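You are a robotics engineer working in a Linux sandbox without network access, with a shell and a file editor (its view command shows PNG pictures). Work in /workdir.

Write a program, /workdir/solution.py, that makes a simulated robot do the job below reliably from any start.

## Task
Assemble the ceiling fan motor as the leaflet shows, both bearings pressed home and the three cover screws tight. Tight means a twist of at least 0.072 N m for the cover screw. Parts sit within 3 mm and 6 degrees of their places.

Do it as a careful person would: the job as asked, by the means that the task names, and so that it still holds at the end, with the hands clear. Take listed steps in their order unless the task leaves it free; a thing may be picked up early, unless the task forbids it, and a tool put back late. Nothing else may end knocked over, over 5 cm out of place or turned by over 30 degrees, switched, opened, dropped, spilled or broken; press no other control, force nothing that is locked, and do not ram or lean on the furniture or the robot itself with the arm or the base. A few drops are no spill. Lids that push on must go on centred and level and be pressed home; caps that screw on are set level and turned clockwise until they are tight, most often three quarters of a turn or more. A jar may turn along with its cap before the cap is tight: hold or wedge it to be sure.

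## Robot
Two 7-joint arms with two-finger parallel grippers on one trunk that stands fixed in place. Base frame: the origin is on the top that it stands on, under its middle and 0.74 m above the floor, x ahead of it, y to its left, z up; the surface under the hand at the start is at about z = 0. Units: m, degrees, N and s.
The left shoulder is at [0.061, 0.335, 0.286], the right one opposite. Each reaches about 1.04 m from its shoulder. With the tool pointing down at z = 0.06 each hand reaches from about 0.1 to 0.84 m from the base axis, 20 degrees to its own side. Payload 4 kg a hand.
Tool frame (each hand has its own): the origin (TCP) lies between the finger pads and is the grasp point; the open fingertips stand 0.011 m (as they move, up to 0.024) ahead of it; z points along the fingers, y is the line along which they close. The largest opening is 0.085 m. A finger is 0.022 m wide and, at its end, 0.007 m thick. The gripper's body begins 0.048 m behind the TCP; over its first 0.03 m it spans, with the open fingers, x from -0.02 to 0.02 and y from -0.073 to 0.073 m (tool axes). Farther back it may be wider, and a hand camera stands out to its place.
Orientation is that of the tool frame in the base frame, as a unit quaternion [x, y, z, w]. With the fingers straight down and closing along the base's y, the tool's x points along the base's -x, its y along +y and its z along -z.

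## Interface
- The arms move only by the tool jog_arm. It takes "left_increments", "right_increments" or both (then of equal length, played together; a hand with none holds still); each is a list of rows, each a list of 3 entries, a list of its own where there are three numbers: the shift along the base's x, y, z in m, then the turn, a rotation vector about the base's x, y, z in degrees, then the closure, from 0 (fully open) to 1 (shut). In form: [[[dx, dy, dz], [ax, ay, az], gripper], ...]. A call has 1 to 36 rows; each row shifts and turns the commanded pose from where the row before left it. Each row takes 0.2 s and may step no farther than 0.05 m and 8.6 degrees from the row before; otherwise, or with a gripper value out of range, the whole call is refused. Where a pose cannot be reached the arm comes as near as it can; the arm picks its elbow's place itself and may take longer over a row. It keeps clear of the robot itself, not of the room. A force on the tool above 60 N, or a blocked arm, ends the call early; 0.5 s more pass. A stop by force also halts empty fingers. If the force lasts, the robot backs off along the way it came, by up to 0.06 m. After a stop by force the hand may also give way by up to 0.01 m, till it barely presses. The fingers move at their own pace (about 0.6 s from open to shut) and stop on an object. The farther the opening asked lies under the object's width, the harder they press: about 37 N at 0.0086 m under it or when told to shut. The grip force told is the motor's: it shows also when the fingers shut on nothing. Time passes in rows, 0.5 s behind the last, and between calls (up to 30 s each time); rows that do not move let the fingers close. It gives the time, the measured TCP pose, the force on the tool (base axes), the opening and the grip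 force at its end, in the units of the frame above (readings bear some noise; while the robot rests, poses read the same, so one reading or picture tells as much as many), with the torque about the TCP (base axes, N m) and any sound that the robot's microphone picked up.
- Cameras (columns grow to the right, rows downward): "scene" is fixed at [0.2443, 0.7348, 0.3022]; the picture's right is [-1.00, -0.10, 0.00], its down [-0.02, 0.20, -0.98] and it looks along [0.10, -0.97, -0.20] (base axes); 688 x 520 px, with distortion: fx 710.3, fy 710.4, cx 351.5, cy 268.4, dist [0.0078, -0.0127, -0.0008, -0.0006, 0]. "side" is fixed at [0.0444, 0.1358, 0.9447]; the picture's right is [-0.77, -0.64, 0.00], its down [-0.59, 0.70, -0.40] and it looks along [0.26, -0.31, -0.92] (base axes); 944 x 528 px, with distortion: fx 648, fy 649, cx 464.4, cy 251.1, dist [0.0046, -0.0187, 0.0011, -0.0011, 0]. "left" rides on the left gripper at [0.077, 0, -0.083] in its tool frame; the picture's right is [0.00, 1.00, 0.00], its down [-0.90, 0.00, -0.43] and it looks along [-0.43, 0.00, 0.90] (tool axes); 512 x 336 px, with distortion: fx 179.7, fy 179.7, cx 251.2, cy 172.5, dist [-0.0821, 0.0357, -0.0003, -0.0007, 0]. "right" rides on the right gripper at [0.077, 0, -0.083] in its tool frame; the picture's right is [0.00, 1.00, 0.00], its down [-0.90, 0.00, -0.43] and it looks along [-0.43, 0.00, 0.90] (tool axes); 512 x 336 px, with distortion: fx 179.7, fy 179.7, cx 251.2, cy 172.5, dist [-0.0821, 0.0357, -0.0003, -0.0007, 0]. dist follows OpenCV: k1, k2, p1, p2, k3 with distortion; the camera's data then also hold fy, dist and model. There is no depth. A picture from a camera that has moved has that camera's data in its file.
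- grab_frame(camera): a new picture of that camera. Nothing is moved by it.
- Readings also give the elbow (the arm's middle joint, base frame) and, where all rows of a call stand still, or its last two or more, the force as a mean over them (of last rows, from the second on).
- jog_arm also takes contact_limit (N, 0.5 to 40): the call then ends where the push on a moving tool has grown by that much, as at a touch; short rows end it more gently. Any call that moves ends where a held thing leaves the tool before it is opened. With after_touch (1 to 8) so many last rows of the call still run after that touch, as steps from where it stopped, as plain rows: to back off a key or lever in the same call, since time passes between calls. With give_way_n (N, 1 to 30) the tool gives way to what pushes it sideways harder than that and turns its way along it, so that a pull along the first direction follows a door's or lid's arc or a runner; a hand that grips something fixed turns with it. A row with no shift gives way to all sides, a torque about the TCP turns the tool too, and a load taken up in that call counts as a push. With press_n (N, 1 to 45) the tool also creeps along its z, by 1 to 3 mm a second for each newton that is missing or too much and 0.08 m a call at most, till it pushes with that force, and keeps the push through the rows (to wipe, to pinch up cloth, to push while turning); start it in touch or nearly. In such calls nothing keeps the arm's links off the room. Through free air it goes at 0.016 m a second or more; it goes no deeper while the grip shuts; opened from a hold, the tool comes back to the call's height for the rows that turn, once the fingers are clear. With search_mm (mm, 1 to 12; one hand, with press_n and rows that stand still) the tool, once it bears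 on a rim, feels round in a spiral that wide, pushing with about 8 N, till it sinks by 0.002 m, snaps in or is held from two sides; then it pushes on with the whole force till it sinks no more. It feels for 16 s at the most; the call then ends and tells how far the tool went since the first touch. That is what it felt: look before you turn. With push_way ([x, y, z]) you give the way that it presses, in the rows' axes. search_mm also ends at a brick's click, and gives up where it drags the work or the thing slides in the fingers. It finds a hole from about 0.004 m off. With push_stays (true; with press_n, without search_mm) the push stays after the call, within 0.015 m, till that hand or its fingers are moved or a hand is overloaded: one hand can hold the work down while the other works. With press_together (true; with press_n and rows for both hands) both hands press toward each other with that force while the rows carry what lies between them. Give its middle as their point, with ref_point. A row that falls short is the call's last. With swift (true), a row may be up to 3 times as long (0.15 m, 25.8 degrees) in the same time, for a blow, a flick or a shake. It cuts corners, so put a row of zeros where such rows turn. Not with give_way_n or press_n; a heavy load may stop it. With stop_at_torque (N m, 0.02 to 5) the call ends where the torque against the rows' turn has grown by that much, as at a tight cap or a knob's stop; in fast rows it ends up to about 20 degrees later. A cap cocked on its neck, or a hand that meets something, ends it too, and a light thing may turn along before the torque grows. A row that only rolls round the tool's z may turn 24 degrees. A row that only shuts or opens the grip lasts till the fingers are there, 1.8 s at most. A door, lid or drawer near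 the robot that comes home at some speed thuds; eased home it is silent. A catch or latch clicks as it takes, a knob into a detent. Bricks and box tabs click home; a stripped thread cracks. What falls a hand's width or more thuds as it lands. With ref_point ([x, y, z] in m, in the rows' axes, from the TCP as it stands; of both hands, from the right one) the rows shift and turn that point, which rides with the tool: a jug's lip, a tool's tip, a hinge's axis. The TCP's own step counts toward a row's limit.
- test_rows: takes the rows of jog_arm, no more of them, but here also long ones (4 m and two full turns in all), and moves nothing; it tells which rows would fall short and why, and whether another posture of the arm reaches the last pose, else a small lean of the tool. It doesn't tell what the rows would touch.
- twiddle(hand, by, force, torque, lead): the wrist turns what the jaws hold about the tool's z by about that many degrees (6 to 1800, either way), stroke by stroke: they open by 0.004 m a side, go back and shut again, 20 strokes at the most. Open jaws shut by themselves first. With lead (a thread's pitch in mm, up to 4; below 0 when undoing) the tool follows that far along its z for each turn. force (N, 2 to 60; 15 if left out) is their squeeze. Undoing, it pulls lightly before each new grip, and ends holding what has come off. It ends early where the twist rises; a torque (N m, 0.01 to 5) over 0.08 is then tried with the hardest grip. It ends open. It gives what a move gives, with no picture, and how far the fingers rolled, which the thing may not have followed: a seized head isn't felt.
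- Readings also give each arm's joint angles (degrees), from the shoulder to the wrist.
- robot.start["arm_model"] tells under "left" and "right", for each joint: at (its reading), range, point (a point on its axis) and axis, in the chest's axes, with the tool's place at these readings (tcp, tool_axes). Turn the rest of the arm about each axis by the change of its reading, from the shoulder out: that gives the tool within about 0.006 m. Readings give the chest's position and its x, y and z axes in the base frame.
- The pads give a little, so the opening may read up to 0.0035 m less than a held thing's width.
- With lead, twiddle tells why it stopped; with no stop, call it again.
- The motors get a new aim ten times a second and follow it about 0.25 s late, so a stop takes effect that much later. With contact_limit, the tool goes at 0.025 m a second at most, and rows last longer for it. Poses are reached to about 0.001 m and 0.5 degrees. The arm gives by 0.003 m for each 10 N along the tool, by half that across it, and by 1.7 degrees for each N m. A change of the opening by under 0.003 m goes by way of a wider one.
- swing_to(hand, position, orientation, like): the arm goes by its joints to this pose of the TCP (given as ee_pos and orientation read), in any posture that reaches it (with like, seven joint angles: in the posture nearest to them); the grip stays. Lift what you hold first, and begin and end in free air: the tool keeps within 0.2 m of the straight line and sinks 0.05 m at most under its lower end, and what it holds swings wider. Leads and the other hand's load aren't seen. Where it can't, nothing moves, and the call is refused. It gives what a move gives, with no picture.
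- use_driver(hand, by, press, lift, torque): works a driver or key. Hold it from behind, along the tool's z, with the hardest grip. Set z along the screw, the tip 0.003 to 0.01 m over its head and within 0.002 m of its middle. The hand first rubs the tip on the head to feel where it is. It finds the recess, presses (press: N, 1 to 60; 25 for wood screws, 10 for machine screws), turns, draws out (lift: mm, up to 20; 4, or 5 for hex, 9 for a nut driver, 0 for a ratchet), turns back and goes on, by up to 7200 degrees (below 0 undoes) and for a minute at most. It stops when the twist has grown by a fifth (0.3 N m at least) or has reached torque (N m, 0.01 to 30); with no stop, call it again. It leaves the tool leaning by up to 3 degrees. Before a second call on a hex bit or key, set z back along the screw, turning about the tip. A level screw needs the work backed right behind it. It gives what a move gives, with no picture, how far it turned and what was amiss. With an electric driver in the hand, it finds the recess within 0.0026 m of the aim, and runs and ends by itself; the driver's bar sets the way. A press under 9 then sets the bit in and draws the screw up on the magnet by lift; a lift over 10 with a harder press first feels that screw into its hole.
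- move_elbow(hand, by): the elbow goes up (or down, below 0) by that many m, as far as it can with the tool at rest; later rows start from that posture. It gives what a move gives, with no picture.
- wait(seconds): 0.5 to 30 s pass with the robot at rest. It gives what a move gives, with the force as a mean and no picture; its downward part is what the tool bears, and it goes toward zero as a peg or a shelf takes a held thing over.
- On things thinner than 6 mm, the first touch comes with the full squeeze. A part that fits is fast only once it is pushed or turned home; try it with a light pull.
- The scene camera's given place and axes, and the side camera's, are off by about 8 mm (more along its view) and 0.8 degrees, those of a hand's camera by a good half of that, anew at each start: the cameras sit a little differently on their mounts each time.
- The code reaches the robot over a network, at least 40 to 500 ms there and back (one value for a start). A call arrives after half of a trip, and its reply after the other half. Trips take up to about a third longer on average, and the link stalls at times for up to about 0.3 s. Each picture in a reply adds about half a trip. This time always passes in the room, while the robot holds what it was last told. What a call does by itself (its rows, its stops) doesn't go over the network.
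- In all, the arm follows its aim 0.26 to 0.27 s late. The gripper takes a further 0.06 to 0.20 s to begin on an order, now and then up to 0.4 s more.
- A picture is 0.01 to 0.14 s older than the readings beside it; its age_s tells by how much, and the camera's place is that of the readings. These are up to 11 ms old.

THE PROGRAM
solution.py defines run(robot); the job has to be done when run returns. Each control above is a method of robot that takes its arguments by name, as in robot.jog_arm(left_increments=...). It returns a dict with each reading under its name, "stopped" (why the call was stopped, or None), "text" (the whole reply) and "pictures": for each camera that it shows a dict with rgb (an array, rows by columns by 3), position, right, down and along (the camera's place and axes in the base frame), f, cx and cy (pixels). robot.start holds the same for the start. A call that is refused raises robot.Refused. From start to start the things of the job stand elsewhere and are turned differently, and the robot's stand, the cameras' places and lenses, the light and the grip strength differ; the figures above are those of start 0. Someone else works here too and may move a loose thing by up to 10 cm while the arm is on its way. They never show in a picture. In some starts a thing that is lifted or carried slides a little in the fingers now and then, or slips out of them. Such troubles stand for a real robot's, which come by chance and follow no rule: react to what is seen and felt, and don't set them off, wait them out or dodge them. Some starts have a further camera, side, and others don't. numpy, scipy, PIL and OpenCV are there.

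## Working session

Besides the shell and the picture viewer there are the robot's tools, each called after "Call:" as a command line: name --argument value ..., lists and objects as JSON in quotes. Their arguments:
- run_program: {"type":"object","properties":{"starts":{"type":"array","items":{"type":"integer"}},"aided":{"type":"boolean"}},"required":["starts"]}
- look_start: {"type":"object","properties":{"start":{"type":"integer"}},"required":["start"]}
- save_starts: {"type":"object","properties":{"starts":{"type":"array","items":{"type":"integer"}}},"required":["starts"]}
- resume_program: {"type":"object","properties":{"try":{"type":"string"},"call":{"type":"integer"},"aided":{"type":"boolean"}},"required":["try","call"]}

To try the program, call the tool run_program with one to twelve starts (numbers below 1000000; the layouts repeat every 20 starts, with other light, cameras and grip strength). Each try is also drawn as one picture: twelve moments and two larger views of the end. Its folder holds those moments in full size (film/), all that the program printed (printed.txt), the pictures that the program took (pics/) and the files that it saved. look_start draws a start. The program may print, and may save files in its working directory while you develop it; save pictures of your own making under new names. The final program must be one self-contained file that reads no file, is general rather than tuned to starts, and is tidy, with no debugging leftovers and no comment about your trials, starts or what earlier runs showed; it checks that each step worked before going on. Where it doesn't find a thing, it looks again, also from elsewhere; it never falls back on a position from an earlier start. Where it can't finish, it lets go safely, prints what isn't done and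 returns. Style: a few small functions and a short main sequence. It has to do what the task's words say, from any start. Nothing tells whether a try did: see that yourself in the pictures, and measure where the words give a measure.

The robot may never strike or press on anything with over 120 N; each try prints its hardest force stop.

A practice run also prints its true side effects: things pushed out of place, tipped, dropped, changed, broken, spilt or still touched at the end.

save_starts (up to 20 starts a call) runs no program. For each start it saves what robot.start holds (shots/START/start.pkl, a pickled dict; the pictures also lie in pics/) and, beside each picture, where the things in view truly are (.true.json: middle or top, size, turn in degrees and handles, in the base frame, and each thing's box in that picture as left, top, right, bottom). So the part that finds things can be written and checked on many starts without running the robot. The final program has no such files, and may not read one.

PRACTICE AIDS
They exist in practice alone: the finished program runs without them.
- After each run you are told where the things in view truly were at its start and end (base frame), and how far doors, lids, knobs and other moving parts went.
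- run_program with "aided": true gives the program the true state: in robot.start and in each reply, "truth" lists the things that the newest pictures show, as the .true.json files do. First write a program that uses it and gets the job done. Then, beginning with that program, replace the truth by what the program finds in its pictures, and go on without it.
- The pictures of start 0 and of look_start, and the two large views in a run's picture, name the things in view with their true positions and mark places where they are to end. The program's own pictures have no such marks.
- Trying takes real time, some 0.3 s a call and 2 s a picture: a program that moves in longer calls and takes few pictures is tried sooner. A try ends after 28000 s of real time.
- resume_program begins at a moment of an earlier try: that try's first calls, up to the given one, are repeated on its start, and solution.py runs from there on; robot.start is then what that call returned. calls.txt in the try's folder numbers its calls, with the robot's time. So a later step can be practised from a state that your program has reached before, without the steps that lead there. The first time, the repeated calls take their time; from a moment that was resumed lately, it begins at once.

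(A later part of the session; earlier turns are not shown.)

View /workdir/v/a.png

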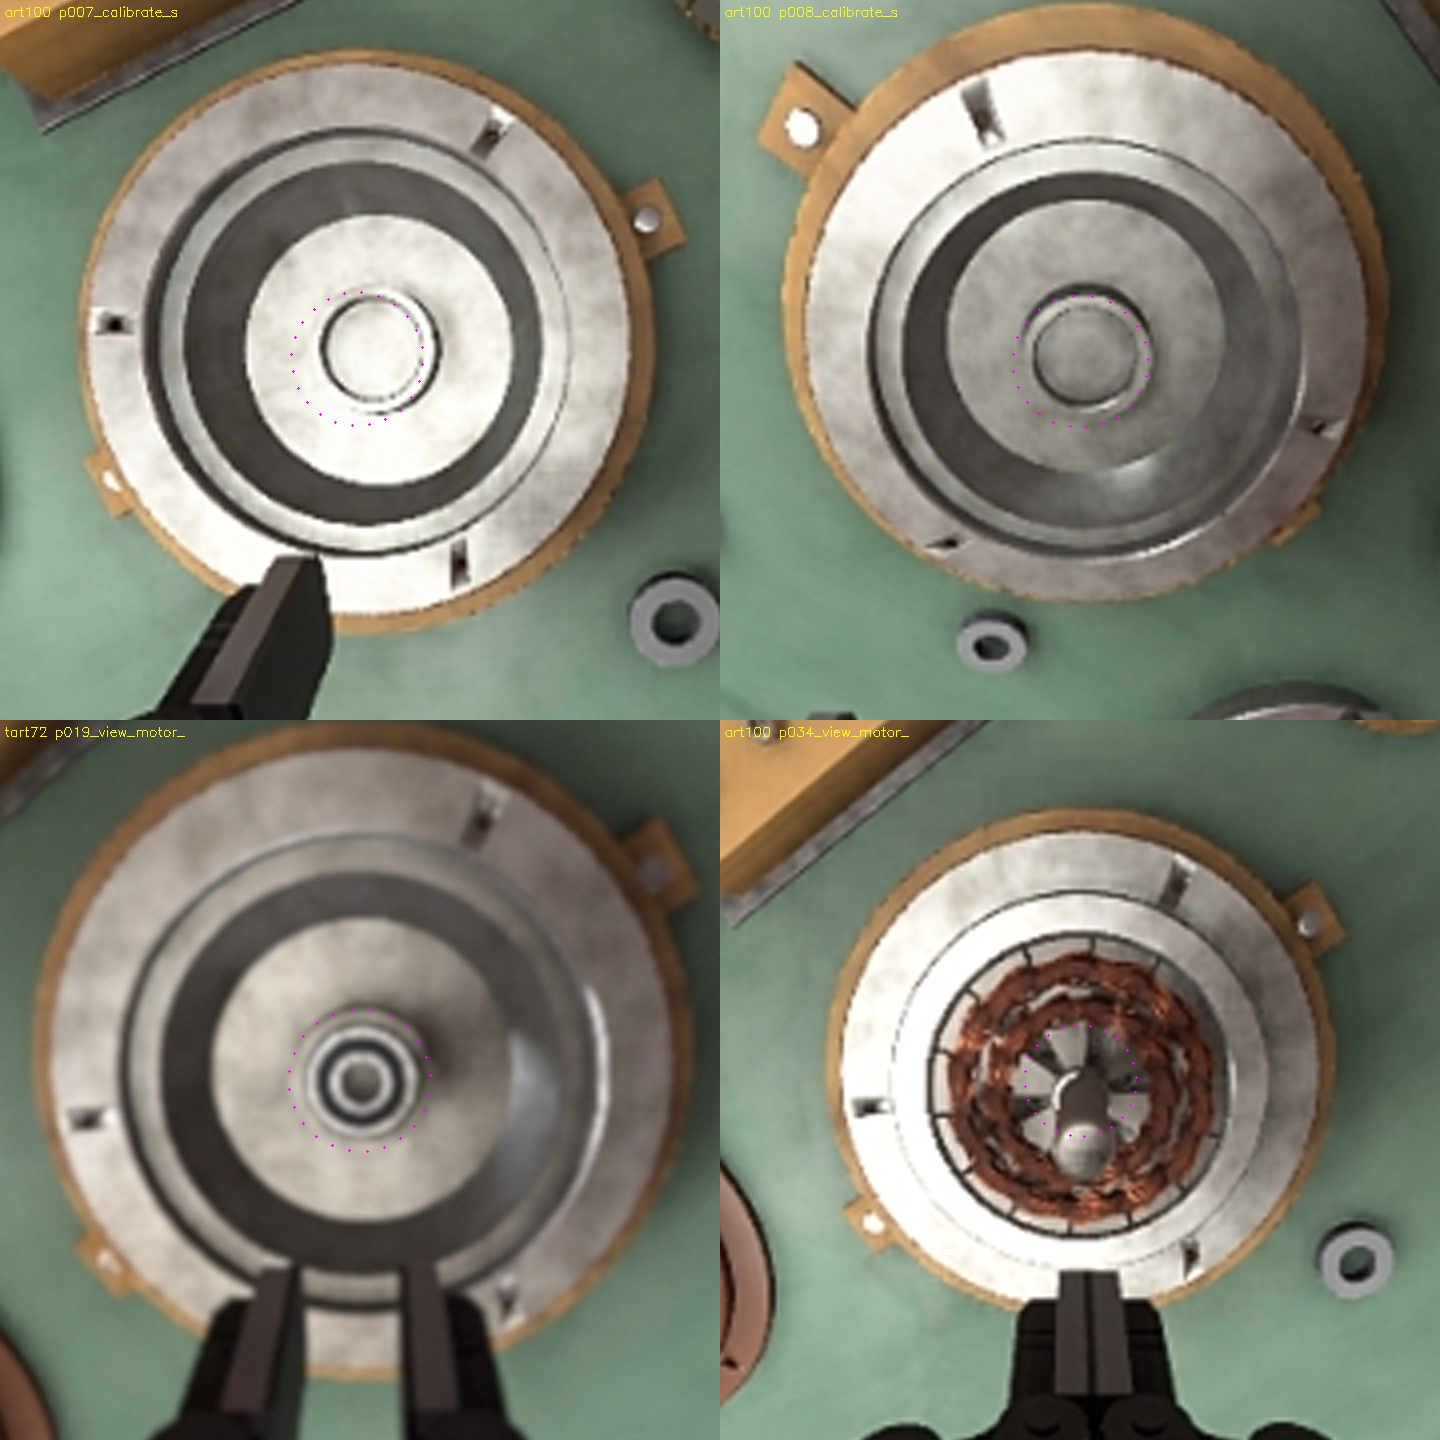

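```bash
cd /workdir && ls && wc -l src/*.py && cat mk.sh && cat src/main.py
```

```text
M.pkl
a1.py
a2.py
a3.py
a4.py
ba0.py
c1.py
d1.py
dj.py
drops.py
dv.py
dvs.py
ed.py
h1.py
h2.py
heads.pkl
heads2.pkl
lg.sh
lib0.py
lint.py
lying.pkl
m0.pkl
mk.sh
mv.py
old
pics
rs.sh
runs
rv.py
s1.py
s2.py
s3.py
s4.py
sh.py
shots
solution.py
src
st.sh
start0
t1.py
t10.py
t11.py
t12.py
t13.py
t14.py
t15.py
t16.py
t17.py
t18.py
t19.py
t2.py
t20.py
t21.py
t22.py
t23.py
t24.py
t25.py
t26.py
t27.py
t28.py
t29.py
t3.py
t30.py
t31.py
t32.py
t33.py
t34.py
t35.py
t36.py
t37.py
t38.py
t39.py
t4.py
t40.py
t41.py
t42.py
t43.py
t44.py
t45.py
t46.py
t47.py
t48.py
t49.py
t5.py
t50.py
t51.py
t52.py
t53.py
t54.py
t55.py
t56.py
t57.py
t58.py
t59.py
t6.py
t60.py
t61.py
t62.py
t63.py
t7.py
t8.py
t9.py
tab.py
v
vw.py
zm.py
  195 src/cell.py
   74 src/collect.py
  142 src/dev.py
  219 src/job.py
   49 src/main.py
    7 src/main_dev.py
   58 src/main_drop.py
   12 src/main_reach.py
   10 src/main_x.py
  236 src/motion.py
  170 src/parts.py
  207 src/screws.py
  127 src/stray.py
  201 src/vision.py
   52 src/vision0.py
 1759 total
#!/bin/sh
cd /workdir; cat src/motion.py src/vision.py src/parts.py src/cell.py src/job.py src/screws.py src/stray.py src/main.py > solution.py
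[ "$1" = final ] || cat src/dev.py src/${1:-main_dev}.py >> solution.py
cd /tmp && python -c "import sys; sys.path.insert(0,'/workdir'); import solution" && python -m pyflakes /workdir/solution.py 2>/dev/null; wc -l /workdir/solution.py


def free_hand(cell, part):
    """After trouble: puts back what is still in the hand, lets go and rises."""
    if part and cell.held and cell.width > part.width / 2:
        for _ in range(3 if part is DRIVER else 0):
            cell.rise(0.03)
            with suppress(Trouble):
                return put_driver_back(cell)
        set_down(cell, part)
    cell.release(part.opening if part else cell.opening)
    cell.rise(0.05)
    unfold(cell)


def work(cell, step, part):
    """Does a step; after trouble it starts anew, looking and gripping from other sides. Tells whether it was done."""
    for variation in (0, 30, -30, 50, 0, 15, -15, -50):
        cell.variation = variation
        try:
            step(cell)
            return True
        except (Trouble, cell.robot.Refused) as trouble:
            print('Trouble:', trouble)
            free_hand(cell, part)
    return False


STEPS = [('find the parts', survey, None),
         ('press the black bearing home', fit_black_bearing, BLACK),
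         ('fit the rotor ring', fit_ring, RING),
         ('fit the stator', fit_stator, STATOR),
         ('press the red bearing home', fit_red_bearing, RED),
         ('fit the upper cover', fit_upper_cover, UPPER),
         *[(f'set screw {n + 1}', partial(set_screw, number=n), SCREW) for n in range(3)],
         *[(f'tighten screw {n + 1}', partial(tighten, number=n), DRIVER) for n in range(3)],
         ('put the screwdriver back', return_driver, DRIVER),
         ('fit the dust seal', fit_seal, SEAL)]


def run(robot):
    cell = Cell(robot)
    for index, (_, step, part) in enumerate(STEPS):
        if not work(cell, step, part):
            print('Not done:', '; '.join(name for name, _, _ in STEPS[index:]))
            break
    else:
        print('The motor is assembled.')
    cell.move(at_height(cell.pos, max(cell.pos[2], 0.3)))
```

```bash
cd /workdir && cat src/motion.py src/vision.py
```

```text
from contextlib import suppress
from dataclasses import dataclass
from functools import partial

import cv2
import numpy as np
from scipy.ndimage import gaussian_filter, gaussian_filter1d, grey_dilation, grey_erosion
from scipy.optimize import least_squares
from scipy.spatial.transform import Rotation as Rot

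UP = np.array([0.0, 0.0, 1.0])
FLIP = Rot.from_euler('x', 180, degrees=True)
FULL_OPENING = 0.085
UPPER_ARM, FOREARM, WRIST_BEHIND_TCP = 0.415, 0.314, 0.31
WRIST_REACH = (0.252, 0.715)


class Trouble(Exception):
    """A step did not work."""


def turn(axis, degrees):
    return Rot.from_euler(axis, degrees, degrees=True)


def wrap(angle, period=360):
    return (angle + period / 2) % period - period / 2


def bearing_of(vector):
    return np.degrees(np.arctan2(vector[1], vector[0]))


def toward(degrees):
    return np.array([np.cos(np.radians(degrees)), np.sin(np.radians(degrees)), 0.0])


def at_height(point, z):
    return np.array([point[0], point[1], z])


def facing(heading, lean=0.0):
    """Fingers down, the camera on the side of heading, the fingertips leaning to that side."""
    return turn('z', heading) * turn('y', -lean) * FLIP


def tipped_to(axis):
    """The shortest turn that takes the vertical to axis."""
    axis = axis / np.linalg.norm(axis)
    return Rot.from_quat([*np.cross(UP, axis), 1 + axis[2]])


def tilt_of(rot):
    return np.degrees(np.arccos(min(1, abs(rot.apply(UP)[2]))))


def distance(a, b):
    return np.hypot(a[0] - b[0], a[1] - b[1])


def heading_of(rot):
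    quat = (rot * FLIP).as_quat()
    return wrap(2 * np.degrees(np.arctan2(quat[2], quat[3])))


def straight(start, end, rot):
    return [(pos, rot) for pos in np.linspace(start, end, int(np.linalg.norm(end - start) / 0.045) + 2)[1:]]


def fingertip(opening):
    """How far the fingertips stand ahead of the TCP."""
    return np.interp(opening, [0, 0.013, 0.032, 0.043, 0.06, 0.085], [0.0239, 0.0243, 0.0237, 0.0223, 0.0189, 0.011])


def hand_balls(opening):
    """The hand as balls (x, y, z, radius) in the tool frame."""
    balls = [(0, 0, -0.068, 0.021), (0, 0, -0.11, 0.04), (0.08, 0, -0.09, 0.022), (-0.045, 0, -0.115, 0.028)]
    balls += [(0, 0, z, 0.047) for z in (-0.16, -0.22, -0.29)]
    for side in (-1, 1):
        finger = side * (opening / 2 + 0.004)
        balls += [(x, finger, fingertip(opening) - 0.006, 0.006) for x in (-0.005, 0.005)]
        balls += [(0, finger + side * 0.004, -0.005, 0.012), (0, side * (0.03 + opening / 4), -0.035, 0.017),
                  (0, side * 0.03, -0.068, 0.021), (0, side * 0.052, -0.065, 0.021), (0.06, side * 0.025, -0.16, 0.03)]
    return np.array(balls)


def clearance(pos, rot, balls, posts):
    """The least gap between balls that ride on the tool and upright posts (x, y, radius, top)."""
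    middles = pos + rot.apply(balls[:, :3])
    beside = np.linalg.norm(middles[:, None, :2] - posts[:, :2], axis=2) - posts[:, 2]
    above = middles[:, None, 2] - posts[:, 3]
    return (np.hypot(np.maximum(beside, 0), np.maximum(above, 0)) - balls[:, 3:]).min()


class Arm:
    def __init__(self, robot, side):
        self.robot, self.side, self.reading = robot, side, robot.start
        model = robot.start['arm_model'][side]
        self.shoulder = np.add(model['point'][1], robot.start['chest position'])
        self.roll_sign = -np.sign(np.dot(model['axis'][6], model['tool_axes'][2]))
        self.opening = FULL_OPENING
        self.obstacles = {'trunk': [[0, 0, 0.075, 0.12], [0, 0.02, 0.04, 0.5]]}
        self.load = np.zeros((0, 4))
        self.variation, self.sound = 0, None

    @property
    def pos(self):
        return np.array(self.reading[self.side + '_ee_pos'])

    @property
    def rot(self):
        return Rot.from_quat(self.reading[self.side + '_orientation'])

    @property
    def width(self):
        return self.reading[self.side + '_grip_width']

    def posts(self, without=None):
        return np.vstack([posts for thing, posts in self.obstacles.items() if thing != without])

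    def azimuth(self, point):
        return bearing_of(np.subtract(point[:2], self.shoulder[:2]))

    def balls(self, opening=None):
        return np.vstack([hand_balls(self.width if opening is None else opening), self.load])

    def rows(self, poses, step=0.045, swivel=8.0):
        rows, pos, rot = [], self.pos, self.rot
        for next_pos, next_rot in poses:
            shift, spin = next_pos - pos, (next_rot * rot.inv()).as_rotvec(degrees=True)
            count = int(np.ceil(max(np.linalg.norm(shift) / step, np.linalg.norm(spin) / swivel, 1e-9)))
            rows += [[(shift / count).tolist(), (spin / count).tolist(), 1 - self.opening / FULL_OPENING]] * count
            pos, rot = next_pos, next_rot
        return rows

    def play(self, rows, **options):
        """Runs rows; gives the reason for an early stop, if any."""
        for first in range(0, len(rows), 36):
            self.reading = self.robot.jog_arm(**{self.side + '_increments': rows[first:first + 36]}, **options)
            self.sound = self.reading.get('heard') or self.sound
            if self.reading['stopped']:
                break
        return self.reading['stopped']

    def move(self, pos, rot=None, step=0.045, **options):
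        return self.play(self.rows([(pos, self.rot if rot is None else rot)], step), **options)

    def rest(self, count=2, **options):
        return self.play(self.rows([(self.pos, self.rot)]) * count, **options)

    def fingers(self, opening):
        """Opens or shuts the fingers and waits till they stand."""
        self.opening = opening
        self.rest(3)
        for _ in range(4):
            before = self.width
            self.rest(1)
            if abs(self.width - before) < 0.0002:
                break

    def within_reach(self, pos, rot, easy=False):
        """The nearest place at this height that the wrist reaches; with easy, without the upper arm leaning back."""
        wrist = pos - WRIST_BEHIND_TCP * rot.apply(UP) - self.shoulder
        near, far = np.sqrt(np.maximum(np.square(WRIST_REACH) - wrist[2] ** 2, 0))
        if easy:
            near = max(near, 0.07 + np.sqrt(max(FOREARM ** 2 - (wrist[2] - UPPER_ARM) ** 2, 0)))
        out = np.hypot(*wrist[:2])
        return pos + (np.clip(out, near, far) / out - 1) * at_height(wrist, 0)

    def arc(self, pos, rot, height):
        """Poses that lead up to height, round the shoulder, and down to the goal, the wrist roll within its range."""
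        def polar(p, r, roll):
            heading, azimuth = heading_of(r), self.azimuth(p)
            tilt = (turn('z', -heading) * r * FLIP).as_rotvec(degrees=True)
            return np.r_[distance(p, self.shoulder), azimuth, p[2], roll + wrap(heading - azimuth - roll), tilt]

        start = polar(self.pos, self.rot, self.roll_sign * self.reading[self.side + '_joint angles'][6])
        goal = polar(pos, rot, 0)
        keys = [start, start.copy(), goal.copy(), goal]
        keys[1][2], keys[2][2] = max(height, start[2]), max(height, goal[2])
        poses = [(self.pos, self.rot)]
        for a, b in zip(keys, keys[1:]):
            d = b - a
            length = np.linalg.norm([d[0], np.radians(d[1]) * max(a[0], b[0]), d[2]])
            count = int(np.ceil(max(length / 0.04, np.linalg.norm([d[1] + d[3], *d[4:]]) / 7.5)))
            for q in np.linspace(a, b, count + 1)[1:]:
                r = turn('z', q[1] + q[3]) * Rot.from_rotvec(q[4:], degrees=True) * FLIP
                p = self.within_reach(at_height(self.shoulder, q[2]) + q[0] * toward(q[1]), r, easy=abs(d[1]) > 15)
                poses += straight(poses[-1][0], p, r)
        return poses[1:] + straight(poses[-1][0], pos, rot)

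    def route(self, pos, rot):
        """The lowest arc that passes over what stands on the table."""
        balls, posts = self.balls(), self.posts()
        wanted = np.clip(min(clearance(self.pos, self.rot, balls, posts), clearance(pos, rot, balls, posts)) - 0.002, 0.012, 0.023)
        for height in np.arange(0.09, 0.36, 0.03):
            poses = self.arc(pos, rot, height)
            if all(clearance(p, r, balls, posts) >= wanted for p, r in poses if min(distance(p, self.pos), distance(p, pos)) > 0.005):
                break
        return poses

    def can_follow(self, poses):
        rows = self.rows(poses[::-1][::len(poses) // 30 + 1][::-1], step=1, swivel=90)
        return 'every row is in reach' in self.robot.test_rows(**{self.side + '_increments': rows})['text']

    def travel(self, pos, rot):
        pos = self.within_reach(pos, rot)
        for _ in range(2):
            stopped = self.play(self.rows(self.route(pos, rot), 0.021 if len(self.load) else 0.045))
            if stopped:
                raise Trouble(stopped)
            if np.linalg.norm(self.pos - pos) < 0.012 and (self.rot * rot.inv()).magnitude() < 0.05:
                return
            self.raise_elbow()
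        raise Trouble('the arm falls short')

    def raise_elbow(self):
        try:
            self.reading = self.robot.move_elbow(hand=self.side, by=0.2)
        except self.robot.Refused:
            pass

    def choose(self, options, opening=None, rise=0.0, without=None):
        """The best of the options (cost, pos, rot) that can be reached from rise above, with room for the hand."""
        balls, posts, ranked = self.balls(opening), self.posts(without), []
        for cost, pos, rot in options:
            if np.linalg.norm(self.within_reach(pos, rot) - pos) < 1e-4:
                gap = min(clearance(pos + UP * z, rot, balls, posts) for z in {0, rise / 2, rise})
                roll = wrap(heading_of(rot) - self.azimuth(pos))
                cost += abs(roll - self.variation) / 30 + max(0, abs(roll) - 120) / 2
                cost += 150 * distance(self.within_reach(pos, rot, easy=True), pos)
                ranked.append((cost + 1500 * max(0, 0.012 - gap) + 100 * max(0, 0.04 - gap), pos, rot))
        for _, pos, rot in sorted(ranked, key=lambda option: option[0])[:40]:
            if self.can_follow(self.route(self.within_reach(pos + UP * rise, rot), rot) + [(pos, rot)]):
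                return pos, rot
        raise Trouble('no pose of the hand reaches it')


CAMERA_IN_TOOL = np.array([0.077, 0.0, -0.083])
UNDER_CAMERA = CAMERA_IN_TOOL[:2]
CAMERA_AXES = turn('y', -25.5) * turn('z', 90)
LEVEL = Rot.identity()
LIGHTER, REDDER = np.array([1.0, 0, 0]), np.array([0, 1.0, -0.4])


def ramp(value, low, high):
    return np.clip((value - low) / (high - low), 0, 1)


def colour_classes(image):
    """For each kind of surface, how much each pixel looks like it."""
    red, green, blue = np.moveaxis(cv2.GaussianBlur(image, (0, 0), 0.6), -1, 0)
    greenness = (green - np.maximum(red, blue)) / (green + 10)
    warmth, hue = (red - blue) / (red + 10), (green - blue) / np.maximum(red - blue, 1)
    table = ramp(greenness, 0.015, 0.07)
    ruddy = ramp(-greenness, 0.12, 0.28) * ramp(-hue, -0.5, -0.42)
    grey = (1 - table) * ramp(greenness, -0.26, -0.16)
    return dict(table=table, thing=1 - table, grey=grey, coloured=1 - grey, ruddy=ruddy, other=1 - ruddy,
                greenness=greenness, warmth=warmth, light=np.log(image.mean(-1) + 5), wood=ramp(warmth, 0.25, 0.4) * ramp(hue, 0.42, 0.5),
                yellow=ramp(warmth, 0.62, 0.74) * ramp(hue, 0.48, 0.56))


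class View:
    """A picture of the hand camera. mount is the camera's true place and turn relative to its given ones.

    The given place may lie a little ahead on the line of sight; the TCP's read height tells by how much.
    """

    def __init__(self, picture, height, opening, mount):
        self.image = picture['rgb'].astype(np.float32)
        self.classes = colour_classes(self.image)
        self.tones = self.image @ np.float32([[0.33, 1.2, 0], [0.34, -1.2, 0.8], [0.33, 0, -0.8]])
        self.given_pos = np.array(picture['position'])
        self.given_rot = Rot.from_matrix(np.array([picture['right'], picture['down'], picture['along']]).T)
        self.tool_rot = self.given_rot * CAMERA_AXES.inv()
        behind, sight = self.given_pos - self.tool_rot.apply(CAMERA_IN_TOOL), self.given_rot.apply(UP)
        self.tool_pos = behind + sight * (height - behind[2]) / sight[2]
        self.focal = np.array([picture['f'], picture.get('fy', picture['f'])])
        self.middle = np.array([picture['cx'], picture['cy']])
        self.lens = picture.get('dist', np.zeros(5))
        self.opening, self.mount = opening, mount

    @property
    def eye(self):
        return self.given_pos + self.given_rot.apply(self.mount[:3])

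    def project(self, points):
        local = (points - self.eye) @ (self.given_rot * Rot.from_rotvec(self.mount[3:])).as_matrix()
        depth = np.maximum(local[..., 2], 1e-3)
        x, y = local[..., 0] / depth, local[..., 1] / depth
        k1, k2, p1, p2 = self.lens[:4]
        r2 = x * x + y * y
        gain = 1 + r2 * (k1 + k2 * r2)
        return self.middle + self.focal * np.stack([x * gain + 2 * p1 * x * y + p2 * (r2 + 2 * x * x),
                                                    y * gain + 2 * p2 * x * y + p1 * (r2 + 2 * y * y)], -1)

    def shows(self, points, margin=0.002):
        """Which points lie in the picture and not behind the fingers."""
        pixels = self.project(points)
        seen = np.all((pixels > 3) & (pixels < np.array(self.image.shape[1::-1]) - 4), -1)
        eye, local = ((p - self.tool_pos) @ self.tool_rot.as_matrix() for p in (self.eye, points))
        for face in (0.011, 0.0, -0.011):
            share = (eye[0] - face) / np.maximum(eye[0] - local[..., 0], 1e-6)
            side = abs(eye[1] + share * (local[..., 1] - eye[1])) - self.opening / 2
            back = fingertip(self.opening) + margin - eye[2] - share * (local[..., 2] - eye[2])
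            finger = (back > 0) & (side > -margin) & (side < 0.009 + margin + 0.6 * back)
            seen &= ~((share < 1) & (finger | (back > 0.058)))
        return seen

    def passes(self, points, middle, radius):
        """Which points are seen past a ball."""
        sight = points - self.eye
        return np.linalg.norm(np.cross(middle - self.eye, sight), axis=-1) > radius * np.linalg.norm(sight, axis=-1)

    def sample(self, image, pixels):
        pixels = np.clip(pixels, -1e3, 1e4).astype(np.float32)
        return cv2.remap(image, pixels[..., 0], pixels[..., 1], cv2.INTER_CUBIC, borderMode=cv2.BORDER_REPLICATE)


def grid(middle, half, step):
    """Level points round middle, rows along x and columns along y."""
    offsets = np.arange(-round(half / step), round(half / step) + 1) * step
    return middle + np.stack(np.meshgrid(offsets, offsets, [0.0], indexing='ij'), -1)[:, :, 0]


def band_scores(views, bands, points):
    """At each grid point, how well the rings (inner, outer, height, kind of surface) round it match the pictures."""
    step = points[1, 0, 0] - points[0, 0, 0]
    product = 1.0
    for inner, outer, height, kind in bands:
        radius = np.linalg.norm(grid(np.zeros(3), outer + step, step), axis=-1)
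        kernel = np.float32(ramp(radius, inner - step / 2, inner + step / 2) * ramp(-radius, -outer - step / 2, -outer + step / 2))
        match = weight = 0.0
        for view in views:
            raised = points + UP * height
            seen = view.shows(raised, 0.004) * ramp((view.eye[2] - raised[..., 2]) / np.linalg.norm(raised - view.eye, axis=-1), 0.4, 0.8) ** 2
            match, weight = match + seen * view.sample(view.classes[kind], view.project(raised)), weight + seen
        match, weight = (cv2.filter2D(np.float32(m), -1, kernel / kernel.sum(), borderType=cv2.BORDER_CONSTANT) for m in (match, weight))
        share = np.clip(match, 0, None) / np.maximum(weight, 0.25)
        product = product * (0.25 + 0.75 * share if kind == 'table' else share)
    return product


def peaks(scores, points, apart, count):
    """The best places as (score, point), none within apart of a better one."""
    scores, found = scores.copy(), []
    for _ in range(count):
        best = np.unravel_index(scores.argmax(), scores.shape)
        found.append((scores[best], points[best]))
        scores[np.linalg.norm(points - points[best], axis=-1) < apart] = -np.inf
    return found


def spot_near(view, kind, middle, size):
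    """The depth and place of the deepest dip of about that size in a kind of colour, close to middle and on its level."""
    points = grid(middle, 0.02, 0.00025)
    image = view.sample(view.classes[kind], view.project(points))
    dips = gaussian_filter(image, size / 0.00011) - gaussian_filter(image, size / 0.00025)
    return peaks(dips * (np.linalg.norm(points - middle, axis=-1) < 0.011), points, 0, 1)[0]


def changes(before, after, points):
    """At each grid point, how much two views from one pose differ, beyond a slight shift and a change of shade."""
    old, new = (gaussian_filter(np.log(view.sample(view.image, view.project(points)).clip(0) + 20), (1, 1, 0)) for view in (before, after))
    new = new - gaussian_filter(new - old, (15, 15, 0))
    excess = np.maximum(new - grey_dilation(old, (3, 3, 1)), grey_erosion(old, (3, 3, 1)) - new).clip(0)
    return gaussian_filter(np.linalg.norm(excess, axis=-1), 2) * before.shows(points, 0.004) * after.shows(points, 0.004)


def circle_points(radius, height, count):
    angles = np.linspace(0, 2 * np.pi, count, endpoint=False)
    return np.stack([radius * np.cos(angles), radius * np.sin(angles), np.full(count, height)], -1)


def find_edges(view, pos, rot, circle, reach):
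    """Follows a circle of a part; gives its points, the edges found near them, their normals and strengths.

    A circle is (radius, height, change), change being how the colour goes on crossing it outward, or None for any way.
    """
    radius, height, change = circle
    local = circle_points(radius, height, int(np.clip(radius * 2400, 32, 120)))
    world = pos + rot.apply(local)
    pixels = view.project(world)
    along = np.roll(pixels, -1, 0) - np.roll(pixels, 1, 0)
    along /= np.linalg.norm(along, axis=1, keepdims=True) + 1e-9
    across = along[:, ::-1] * [-1, 1]
    offsets = np.arange(-reach - 0.5, reach + 0.51, 0.25)
    lines = pixels[:, None] + across[:, None] * offsets[:, None]
    profile = sum(view.sample(view.tones, lines + along[:, None] * shift) for shift in (-0.7, 0, 0.7)) / 3
    slope = profile[:, 4:] - profile[:, :-4]
    slope = np.linalg.norm(slope, axis=-1) if change is None else slope @ change
    best, each = slope.argmax(1), np.arange(len(slope))
    keep = (best > 0) & (best < slope.shape[1] - 1) & view.shows(world)
    best = np.clip(best, 1, slope.shape[1] - 2)
    before, peak, after = (slope[each, best + i] for i in (-1, 0, 1))
    where = offsets[best + 2] + 0.125 * (before - after) / np.minimum(before - 2 * peak + after, -1e-6)
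    keep &= peak > 3
    return local[keep], (pixels + across * where[:, None])[keep], across[keep], ramp(peak[keep], 0, 16)


def fit_circles(views, circles, pos, rot, play, reaches=(3, 2, 1.5), mount_play=0.0):
    """Moves a part till its circles lie on edges in the views; gives its place, its turn and the share of points that fit.

    play holds the expected error of the first guess along each free way, as rows of shift and turn.
    With mount_play the camera's mount is fitted too.
    """
    play, mount = np.atleast_2d(play), views[0].mount
    first_mount, values = mount.copy(), np.zeros(len(play) + (6 if mount_play else 0))

    def place(values):
        if mount_play:
            mount[:] = first_mount + values[-6:] * mount_play * np.repeat([1, 2], 3)
        change = values[:len(play)] @ play
        return pos + change[:3], Rot.from_rotvec(change[3:]) * rot

    def misses(values):
        p, r = place(values)
        return np.concatenate([np.sum((view.project(p + r.apply(local)) - edge) * normal, 1) for view, (local, edge, normal, _) in marks])

    for reach in reaches:
        marks = [(view, [np.concatenate(column) for column in zip(*(find_edges(view, *place(values), c, reach) for c in circles))])
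                 for view in views]
        strength = np.concatenate([mark[3] for _, mark in marks])
        if len(strength) < 8:
            return pos, rot, 0.0
        scale = reach / 4
        values = least_squares(lambda v: np.r_[np.sqrt(strength) * np.arctan(misses(v) / scale) * scale / 0.5, v], values, max_nfev=12).x
    p, r = place(values)
    possible = sum(view.shows(p + r.apply(circle_points(c[0], c[1], int(np.clip(c[0] * 2400, 32, 120))))).sum()
                   for view in views for c in circles)
    return p, r, np.sum(strength * (abs(misses(values)) < 0.6)) / max(possible, 1)


def slack(shift, rise=0.0, tilt=0.0):
    """Play of a part that stands on something: sideways, up and down, and in its tilt."""
    rows = np.diag([shift, shift, rise, np.radians(tilt), np.radians(tilt), 0])
    return rows[rows.any(1)]
```

```bash
cd /workdir && cat src/parts.py src/cell.py
```

```text
@dataclass(eq=False)
class Part:
    """A round part: how it looks (bands, circles), how it is held (width to aside) and how it goes in (entry to push).

    Heights on the part are counted from its foot; entry, inside and seat are heights of that foot over the table.
    """
    name: str
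    radius: float
    height: float
    bands: list
    circles: list
    width: float = 0.0
    opening: float = 0.0
    pinch: float = 0.0
    aside: float = 0.0
    entry: float = 0.0
    inside: float = 0.0
    seat: float = 0.0
    push: float = 10.0

    @property
    def small(self):
        return self.bands is SMALL_BANDS


SMALL_BANDS = [(0.008, 0.015, 0.009, 'thing'), (0.024, 0.036, 0.003, 'table'), (0.024, 0.03, 0.003, 'table')]
LOWER = Part('lower cover', 0.1, 0.036,
             [(0, 0.044, 0.005, 'grey'), (0.066, 0.081, 0.036, 'grey'), (0.085, 0.094, 0.022, 'wood'), (0.112, 0.13, 0, 'table')],
             [(0.0831, 0.0356, None), (0.0463, 0.005, None), (0.0657, 0.0342, None), (0.0569, 0.027, None)])
BLACK = Part('small black bearing', 0.016, 0.01, SMALL_BANDS,
             [(0.0135, 0.01, LIGHTER), (0.0085, 0.01, -LIGHTER), (0.0161, 0.0097, -2 * REDDER), (0.0059, 0.0097, 2 * REDDER)],
             width=0.032, opening=0.052, pinch=0.0045, entry=0.014, inside=0.012, seat=0.008)
RING = Part('rotor ring', 0.064, 0.018, [(0.053, 0.062, 0.017, 'grey'), (0, 0.038, 0, 'table'), (0.074, 0.09, 0, 'table')],
            [(0.0639, 0.0168, -2 * REDDER - 0.3 * LIGHTER), (0.0513, 0.0166, 2 * REDDER + 0.3 * LIGHTER)],
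            width=0.0137, opening=0.032, pinch=0.0015, aside=0.0575, entry=0.036, inside=0.0357, seat=0.027)
STATOR = Part('stator', 0.05, 0.115,
              [(0.022, 0.042, 0.038, 'ruddy'), (0, 0.044, 0.038, 'thing'), (0, 0.014, 0.04, 'other'), (0.055, 0.07, 0.036, 'other'),
               (0.058, 0.072, 0.03, 'table')],
              [(0.046, 0.0385, -REDDER), (0.023, 0.0379, REDDER), (0.0501, 0.0337, None), (0.0073, 0.1146, None)],
              width=0.015, opening=0.045, pinch=0.08, entry=0.03, inside=0.013, seat=0.009)
RED = Part('large red bearing', 0.0175, 0.011, SMALL_BANDS, [(0.015, 0.011, -REDDER), (0.0099, 0.011, REDDER)],
           width=0.035, opening=0.055, pinch=0.002, entry=0.124, inside=0.118, seat=0.054)
UPPER = Part('upper cover', 0.084, 0.042, [(0.024, 0.064, 0.018, 'ruddy'), (0.066, 0.082, 0.005, 'thing'), (0.092, 0.108, 0, 'table')],
             [(0.0846, 0.0038, -REDDER), (0.0421, 0.0223, LIGHTER), (0.0466, 0.0215, -LIGHTER), (0.0083, 0.0416, LIGHTER)],
             width=0.043, opening=0.066, pinch=0.028, entry=0.096, inside=0.042, seat=0.036)
SEAL = Part('dust seal', 0.016, 0.01, SMALL_BANDS, [(0.0155, 0.0097, None), (0.0078, 0.0097, None), (0.0156, 0.0003, None)],
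            width=0.032, opening=0.052, pinch=0.002, entry=0.124, inside=0.118, seat=0.078, push=7)
SCREW = Part('screw', 0.0045, 0.016, [], [(0.0042, 0.014, np.array([0, 1.0, 1.0]))],
             width=0.009, opening=0.022, entry=0.0405, inside=0.0385, seat=0.035, push=3.5)
DRIVER = Part('screwdriver', 0.014, 0.157, [(0, 0.009, z, 'yellow') for z in (0.095, 0.125, 0.152)], [],
              width=0.026, opening=0.05, pinch=0.107, entry=0.041, inside=0.037, seat=0.004)
HEAD, HOLE_CIRCLE, SHAFT_TOP, WORK_RADIUS = 0.014, 0.0745, 0.124, 0.46
BLOCK_AWAY, BLOCK_TOP, SLOTS, SLOT_DEPTH = 0.145, 0.041, (0.045, 0.015, -0.015), 0.008


def sightings(views, part, middle, half, step, count=4):
    """The likeliest places of a part within half of middle, on the level of middle."""
    points = grid(middle, half + max(band[1] for band in part.bands), step)
    scores = band_scores(views, part.bands, points) * (np.linalg.norm(points - middle, axis=-1) < half)
    return [pos for score, pos in peaks(scores, points, 1.8 * part.radius, count) if score > (0.3 if part.radius < 0.02 and part is not DRIVER else 0.1)]


def small_kind(view, pos):
    """Tells the two bearings and the seal apart by their faces."""
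    def mean(image, radius, height):
        return view.sample(image, view.project(pos + circle_points(radius, height, 40))[None]).mean()

    if mean(view.classes['ruddy'], 0.0125, 0.011) > 0.35:
        return RED
    light = view.tones[..., 0].copy()
    round_it = mean(light, 0.026, 0) * mean(light, 0.0143, 0.01) * mean(light, 0.0068, 0.01)
    return BLACK if mean(light, 0.011, 0.01) ** 3 < 0.85 * round_it else SEAL


def stator_pose(views, pos):
    """The stator may lean on its stub: its coils give a first guess, the end of its shaft a better one."""
    height = 0.039
    circles = [(radius, z - height, change) for radius, z, change in STATOR.circles]
    coils, rot, _ = fit_circles(views, circles[:2], pos + UP * height, LEVEL, slack(0.004, 0.006, 12), (6, 5, 4))
    coils, rot, _ = fit_circles(views, circles[:3], coils, rot, slack(0.002, 0.002, 5), (3, 2, 2))
    length = STATOR.height - height
    ends = grid(coils + length * rot.apply(UP), 0.021, 0.001)
    ends[..., 2] = coils[2] + np.sqrt(np.maximum(length ** 2 - np.sum((ends - coils)[..., :2] ** 2, -1), 0))
    scores = band_scores(views, [(0, 0.006, 0, 'grey'), (0.009, 0.012, 0, 'coloured')], ends)[13:-13, 13:-13]
    score, end = peaks(scores, ends[13:-13, 13:-13], 0.006, 1)[0]
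    coils, rot, quality = fit_circles(views, circles, coils, tipped_to(end - coils) if score > 0.3 else rot, slack(0.002, 0.002, 2))
    return coils - height * rot.apply(UP), rot, quality


def measure(views, part, guess, half):
    """The place and turn of a part that lies on the table within half of guess, or None."""
    for pos in sightings(views, part, at_height(guess, 0), half, 0.001 if part.small else 0.002):
        if part is STATOR:
            pos, rot, quality = stator_pose(views, pos)
        elif part.small and small_kind(views[0], pos) is not part:
            continue
        else:
            pos, rot, quality = fit_circles(views, part.circles, pos, LEVEL, slack(0.003), (6, 4, 3, 2, 1.5)[part.small:])
        if quality > 0.28:
            return pos, rot


def hole_angle(views, pos, rot, height, tone):
    """The bearing of one of a cover's three screw holes, which show as dips of tone along their circle."""
    points = np.stack([pos + rot.apply(circle_points(HOLE_CIRCLE + d, height, 3600)) for d in (-0.001, 0, 0.001)])
    dips = counts = 0
    for view in views:
        level = np.log(np.maximum(view.sample(view.tones, view.project(points)) @ tone, 0).mean(0) + 10)
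        seen = gaussian_filter1d(1.0 * view.shows(points[1]), 40, mode='wrap') > 0.98
        dips = dips + seen * (gaussian_filter1d(level, 40, mode='wrap') - gaussian_filter1d(level, 13, mode='wrap'))
        counts = counts + seen
    dips = dips / np.maximum(counts, 1)
    best = np.sqrt(np.maximum(dips, 0)).reshape(3, -1).sum(0).argmax()
    near = (best + np.arange(-20, 21) + 1200 * np.arange(3)[:, None]) % 3600
    clear = (counts[near].min(1) > 0) & (dips[near].max(1) > 0.05)
    if not clear.any():
        raise Trouble('the screw holes do not show')
    return (best - 20 + dips[near].argmax(1)[clear].mean()) / 10


def head_near(view, over_hole, within):
    """The head of a screw that stands in the cover, a pale disc in a darker and ruddier rim, or None."""
    points = grid(over_hole, 0.013, 0.00025)
    pale = gaussian_filter(view.sample(view.classes['light'] - 1.5 * view.classes['warmth'], view.project(points)), 2)
    disc, rim = (np.array([np.roll(pale, np.int32(np.round(offset[:2] / 0.00025)), (0, 1)) for offset in circle_points(radius, 0, 16)])
                 for radius in (0.003, 0.0057))
    scores = (disc - rim).mean(0) - 0.5 * (disc - rim).std(0)
    score, head = peaks(scores * (np.linalg.norm(points - over_hole, axis=-1) < 0.0065), points, 0, 1)[0]
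    return head if score > 0.2 and distance(head, over_hole) < within else None


def fit_holder(view, slots):
    """The screwdriver's hole in the block, in line with the three empty screw holes that lie near slots."""
    first, middle, last = (spot_near(view, 'light', slot, 0.00125)[1] for slot in slots)
    if abs(distance(first, last) - 0.06) > 0.002 or distance(first + last, 2 * middle) > 0.002:
        raise Trouble('the holes in the block do not show')
    return (first + middle + last) / 3 + 0.063 * toward(bearing_of(last - first))


def fit_tip(view, reach):
    """The screwdriver's tip in the tool frame, where its dark end stands out against the wood of the block."""
    points = grid(UP * reach, 0.018, 0.0005)
    pixels = view.project(view.tool_pos + points @ view.tool_rot.as_matrix().T)
    light = gaussian_filter(view.sample(view.classes['light'], pixels), (1.5, 2.5))
    edge = np.roll(light, -2, 0) - np.roll(light, 2, 0)
    edge -= np.maximum(np.roll(edge, 12, 1), np.roll(edge, -12, 1))
    strength, end = peaks(edge[12:-12, 30:-30], points[12:-12, 30:-30], 0, 1)[0]
    if strength < 0.04:
        raise Trouble('the tip of the screwdriver does not show')
    return end - [0.001, 0.0006, 0]


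def fit_lying(view, spot):
    """The ground under the head of a screw near spot, seen from above, and the way it points, or None if it stands."""
    points, pattern = grid(spot + UP * 0.004, 0.06, 0.0004), grid(np.zeros(3), 0.018, 0.0004)
    image = view.sample(np.dstack([5 * view.classes['greenness'], view.classes['light']]), view.project(points))
    image, fits = np.linalg.norm(image - gaussian_filter(image, (25, 25, 0)), axis=-1), []
    for heading in [None, *range(0, 360, 4)]:
        along, across = pattern @ toward(heading or 0), abs(pattern @ toward((heading or 0) + 90))
        shape = np.hypot(along, across) < 0.0047
        if heading is not None:
            shape = shape & (abs(along) < 0.003) | (abs(along - 0.007) < 0.007) & (across < 0.0025)
        scores = cv2.matchTemplate(image, gaussian_filter(np.float32(shape), 2), cv2.TM_CCOEFF_NORMED)
        fits.append((*peaks(scores, points[45:-45, 45:-45], 0, 1)[0], heading))
    score, head, heading = max(fits, key=lambda fit: fit[0])
    if score < 0.75:
        raise Trouble('the stray screw is not to be seen')
    return at_height(head, 0), heading


LEANS = (0, 8, -8, 15, -15, 22, -22, 30, -30, 38, -38)


class Cell(Arm):
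    """The working arm with its camera, and what it knows of the table."""

    def __init__(self, robot):
        super().__init__(robot, 'right')
        self.idle_arm = Arm(robot, 'left')
        self.mount, self.bias, self.looks = np.zeros(6), np.zeros(3), 0
        self.guesses = {}
        self.centre = self.kit = self.holes = self.holder = self.held = self.before = None

    @property
    def foot(self):
        """The foot of the part in the hand, or the TCP of the empty hand, as the camera would place it."""
        return self.pos + self.bias + (self.rot.apply(self.held[0]) if self.held else 0)

    def look(self):
        self.reading = self.robot.wait(seconds=0.5)
        view = View(self.robot.grab_frame(camera=self.side)['pictures'][self.side], self.pos[2], self.width, self.mount)
        self.looks += 1
        self.bias = self.bias + (view.tool_pos - self.pos - self.bias) / min(self.looks, 8)
        return view

    def look_at(self, point, away, swivel=0, lean=0, aside=(0.012, 0)):
        """A view with point that far ahead of the TCP, from the clear pose nearest to the one asked for."""
        options = []
        for more_swivel in (0, 20, -20, 45, -45, 90, -90):
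            for more_lean in (0, 12, -12, 25, -25, 38, -38):
                rot = facing(self.azimuth(point) + self.variation + swivel + more_swivel, np.clip(lean + more_lean, -38, 38))
                options += [(abs(more_swivel) / 10 + abs(more_lean) / 5 + 60 * farther, point - rot.apply([*aside, away + farther]), rot)
                            for farther in (0, 0.04, 0.08)]
        self.travel(*self.choose(options))
        return self.look()

    def overview(self, azimuth, reach, lean):
        azimuth += self.variation / 3
        self.travel(at_height(self.shoulder, 0.34) + reach * toward(azimuth), facing(azimuth, lean))
        return self.look()

    def remember(self, part, pos):
        self.guesses[part] = pos
        self.obstacles[part] = [[*pos[:2], part.radius, part.height]]

    def motor_is(self, *outline):
        """Notes the motor's outline as pairs of radius and top."""
        self.obstacles['motor'] = [[*self.centre[:2], radius, top] for radius, top in outline]

    def in_kit(self, along, across, z=0.0):
        """A point given from the motor's axis, along the way to the screw block and to the left of that."""
        return at_height(self.centre, z) + along * toward(self.kit) + across * toward(self.kit + 90)

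    def sink(self, by, limit=4, step=0.0015):
        return self.move(self.pos - UP * by, step=step, contact_limit=limit)

    def rise(self, by):
        return self.move(self.pos + UP * by, step=0.004 if self.held else 0.01)

    def aim(self, point):
        """Brings the foot to point; tells whether it met something on the way."""
        for _ in range(5):
            miss = point - self.foot
            if np.linalg.norm(miss * [1, 1, 0.5]) < 0.0003:
                break
            if self.move(self.pos + 0.85 * miss, step=0.003, contact_limit=5):
                return True
        return False

    def hold(self, part, pos, rot):
        """Notes where a part is, in the tool frame."""
        self.held = self.rot.inv().apply(pos - self.pos - self.bias), self.rot.inv() * rot
        rim = self.held[0] + self.held[1].apply(circle_points(max(part.radius - 0.012, 0), 0.012, 12))
        self.load = np.c_[rim, np.full(len(rim), 0.013)]
        self.obstacles.pop(part, None)

    def holds(self, part):
        return self.held is not None and abs(self.width - part.width) < 0.004

    def release(self, opening):
        self.fingers(opening)
        self.held, self.load = None, np.zeros((0, 4))


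def park(arm, azimuth):
    arm.play(arm.rows(arm.arc(at_height(arm.shoulder, 0.42) + 0.3 * toward(azimuth), facing(azimuth), 0.42)))


def unfold(cell):
    """Brings the working arm into a posture with its elbow up."""
    cell.move(at_height(cell.pos, 0.38))
    try:
        cell.reading = cell.robot.swing_to(hand=cell.side, position=(at_height(cell.shoulder, 0.36) + 0.4 * toward(0)).tolist(),
                                           orientation=facing(0).as_quat().tolist(), like=[0, 10, 0, 90, 0, 80, 0])
    except cell.robot.Refused:
        cell.raise_elbow()


def map_table(cell, views):
    """Notes where the kit and the big parts stand, and keeps the hand off them and off the leaflet."""
    for part in (DRIVER, UPPER, RING, STATOR):
        for pos in sightings(views, part, cell.centre, 0.2 if part is DRIVER else WORK_RADIUS, 0.003, 1):
            cell.remember(part, pos)
    if DRIVER not in cell.guesses:
        raise Trouble('the screwdriver is not to be seen')
    cell.kit = bearing_of(cell.guesses[DRIVER] - cell.centre) + 18.3
    cell.obstacles['block'] = [[*cell.in_kit(BLOCK_AWAY, across)[:2], 0.02, 0.049] for across in np.arange(-0.05, 0.07, 0.02)]
    cell.obstacles['leaflet'] = [[*cell.in_kit(along, across)[:2], 0.04, top] for across in np.arange(-0.18, 0.19, 0.06)
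                                 for along, top in ((0.23, 0.07), (0.28, 0.15), (0.34, 0.27))]
    cell.motor_is((LOWER.radius, LOWER.height))


def calibrate(cell):
    """Finds how the camera really sits on the hand, from views of the lower cover."""
    views = [cell.look_at(cell.centre + UP * 0.02, *way) for way in (
        (0.14, -120, 0, (0.012, 0.07)), (0.13, -65, 22, (0.012, -0.06)), (0.14, 0, -15, (0.05, 0)),
        (0.19, 0, 20, (-0.02, 0.07)), (0.12, 65, 20, (0.012, 0.06)), (0.13, 120, -10, (0.012, -0.07)))]
    tries = []
    for shift in np.vstack([np.zeros(3), 0.008 * np.eye(3), -0.008 * np.eye(3)]):
        cell.mount[:] = np.r_[shift, 0, 0, 0]
        pos = (sightings(views, LOWER, cell.centre, 0.05, 0.002, 1) or [cell.centre])[0]
        pos, _, _ = fit_circles(views, LOWER.circles[:2], pos, LEVEL, slack(0.01), (10, 7, 5), mount_play=0.005)
        pos, _, quality = fit_circles(views, LOWER.circles, pos, LEVEL, slack(0.01), (5, 4, 3, 2, 1.5), mount_play=0.005)
        tries.append((quality, pos, cell.mount.copy()))
        if quality > 0.75:
            break
    quality, cell.centre, cell.mount[:] = max(tries, key=lambda entry: entry[0])
    if quality < 0.5:
        raise Trouble('the lower cover does not show clearly')


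def survey(cell):
    park(cell.idle_arm, -20)
    unfold(cell)
    views = [cell.overview(*way) for way in ((5, 0.37, -3), (-35, 0.37, -5), (-10, 0.56, 12), (40, 0.37, -3))]
    found = sightings(views, LOWER, at_height(cell.shoulder, 0) + 0.35 * toward(15), 0.4, 0.003, 1)
    if not found:
        raise Trouble('the lower cover is not to be seen')
    cell.centre = found[0]
    map_table(cell, views)
    if (at_height(cell.idle_arm.shoulder, 0) + 0.3 * toward(70) - cell.centre) @ toward(cell.kit) < 0.1:
        park(cell.idle_arm, 70)
    views.append(cell.overview(68, 0.46, 0))
    map_table(cell, views)
    calibrate(cell)
    map_table(cell, views)
    for guess in sightings(views, BLACK, cell.centre, WORK_RADIUS, 0.002, 5):
        if not {BLACK, RED, SEAL} <= set(cell.guesses):
            note_small_part(cell, guess)


def note_small_part(cell, guess):
    try:
        view = cell.look_at(at_height(guess, 0.01), 0.11)
    except Trouble:
        return
    for part in {BLACK, RED, SEAL} - set(cell.guesses):
        found = measure([view], part, guess, 0.02)
        if found:
            cell.remember(part, found[0])


def places_to_try(cell, part):
    """Where the part was last seen, then whatever looks like it in views from all round the motor."""
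    if part in cell.guesses:
        yield cell.guesses[part]
    for radius, away in ((0.22, 0.25), (0.34, 0.18)):
        for angle in range(70, 291, 44):
            try:
                view = cell.look_at(cell.centre + radius * toward(cell.kit + angle), away)
            except Trouble:
                continue
            yield from sightings([view], part, cell.centre, WORK_RADIUS, 0.002, 3)


def inspect(cell, part, guess):
    if part is STATOR:
        views = [cell.look_at(at_height(guess, 0.06), 0.125, swivel, lean, (0.02, 0)) for swivel, lean in ((-80, -5), (80, -5), (0, 15))]
    else:
        views = [cell.look_at(at_height(guess, 0.01), 0.11 if part.small else 0.15)]
    return measure(views, part, guess, 0.03) or measure(views, part, guess, 0.12)


def find(cell, part):
    for guess in places_to_try(cell, part):
        try:
            found = inspect(cell, part, guess)
        except Trouble:
            continue
        if found:
            cell.remember(part, found[0] + found[1].apply(UP) * part.height / 2)
            return found
    raise Trouble(f'the {part.name} is not to be seen')
```

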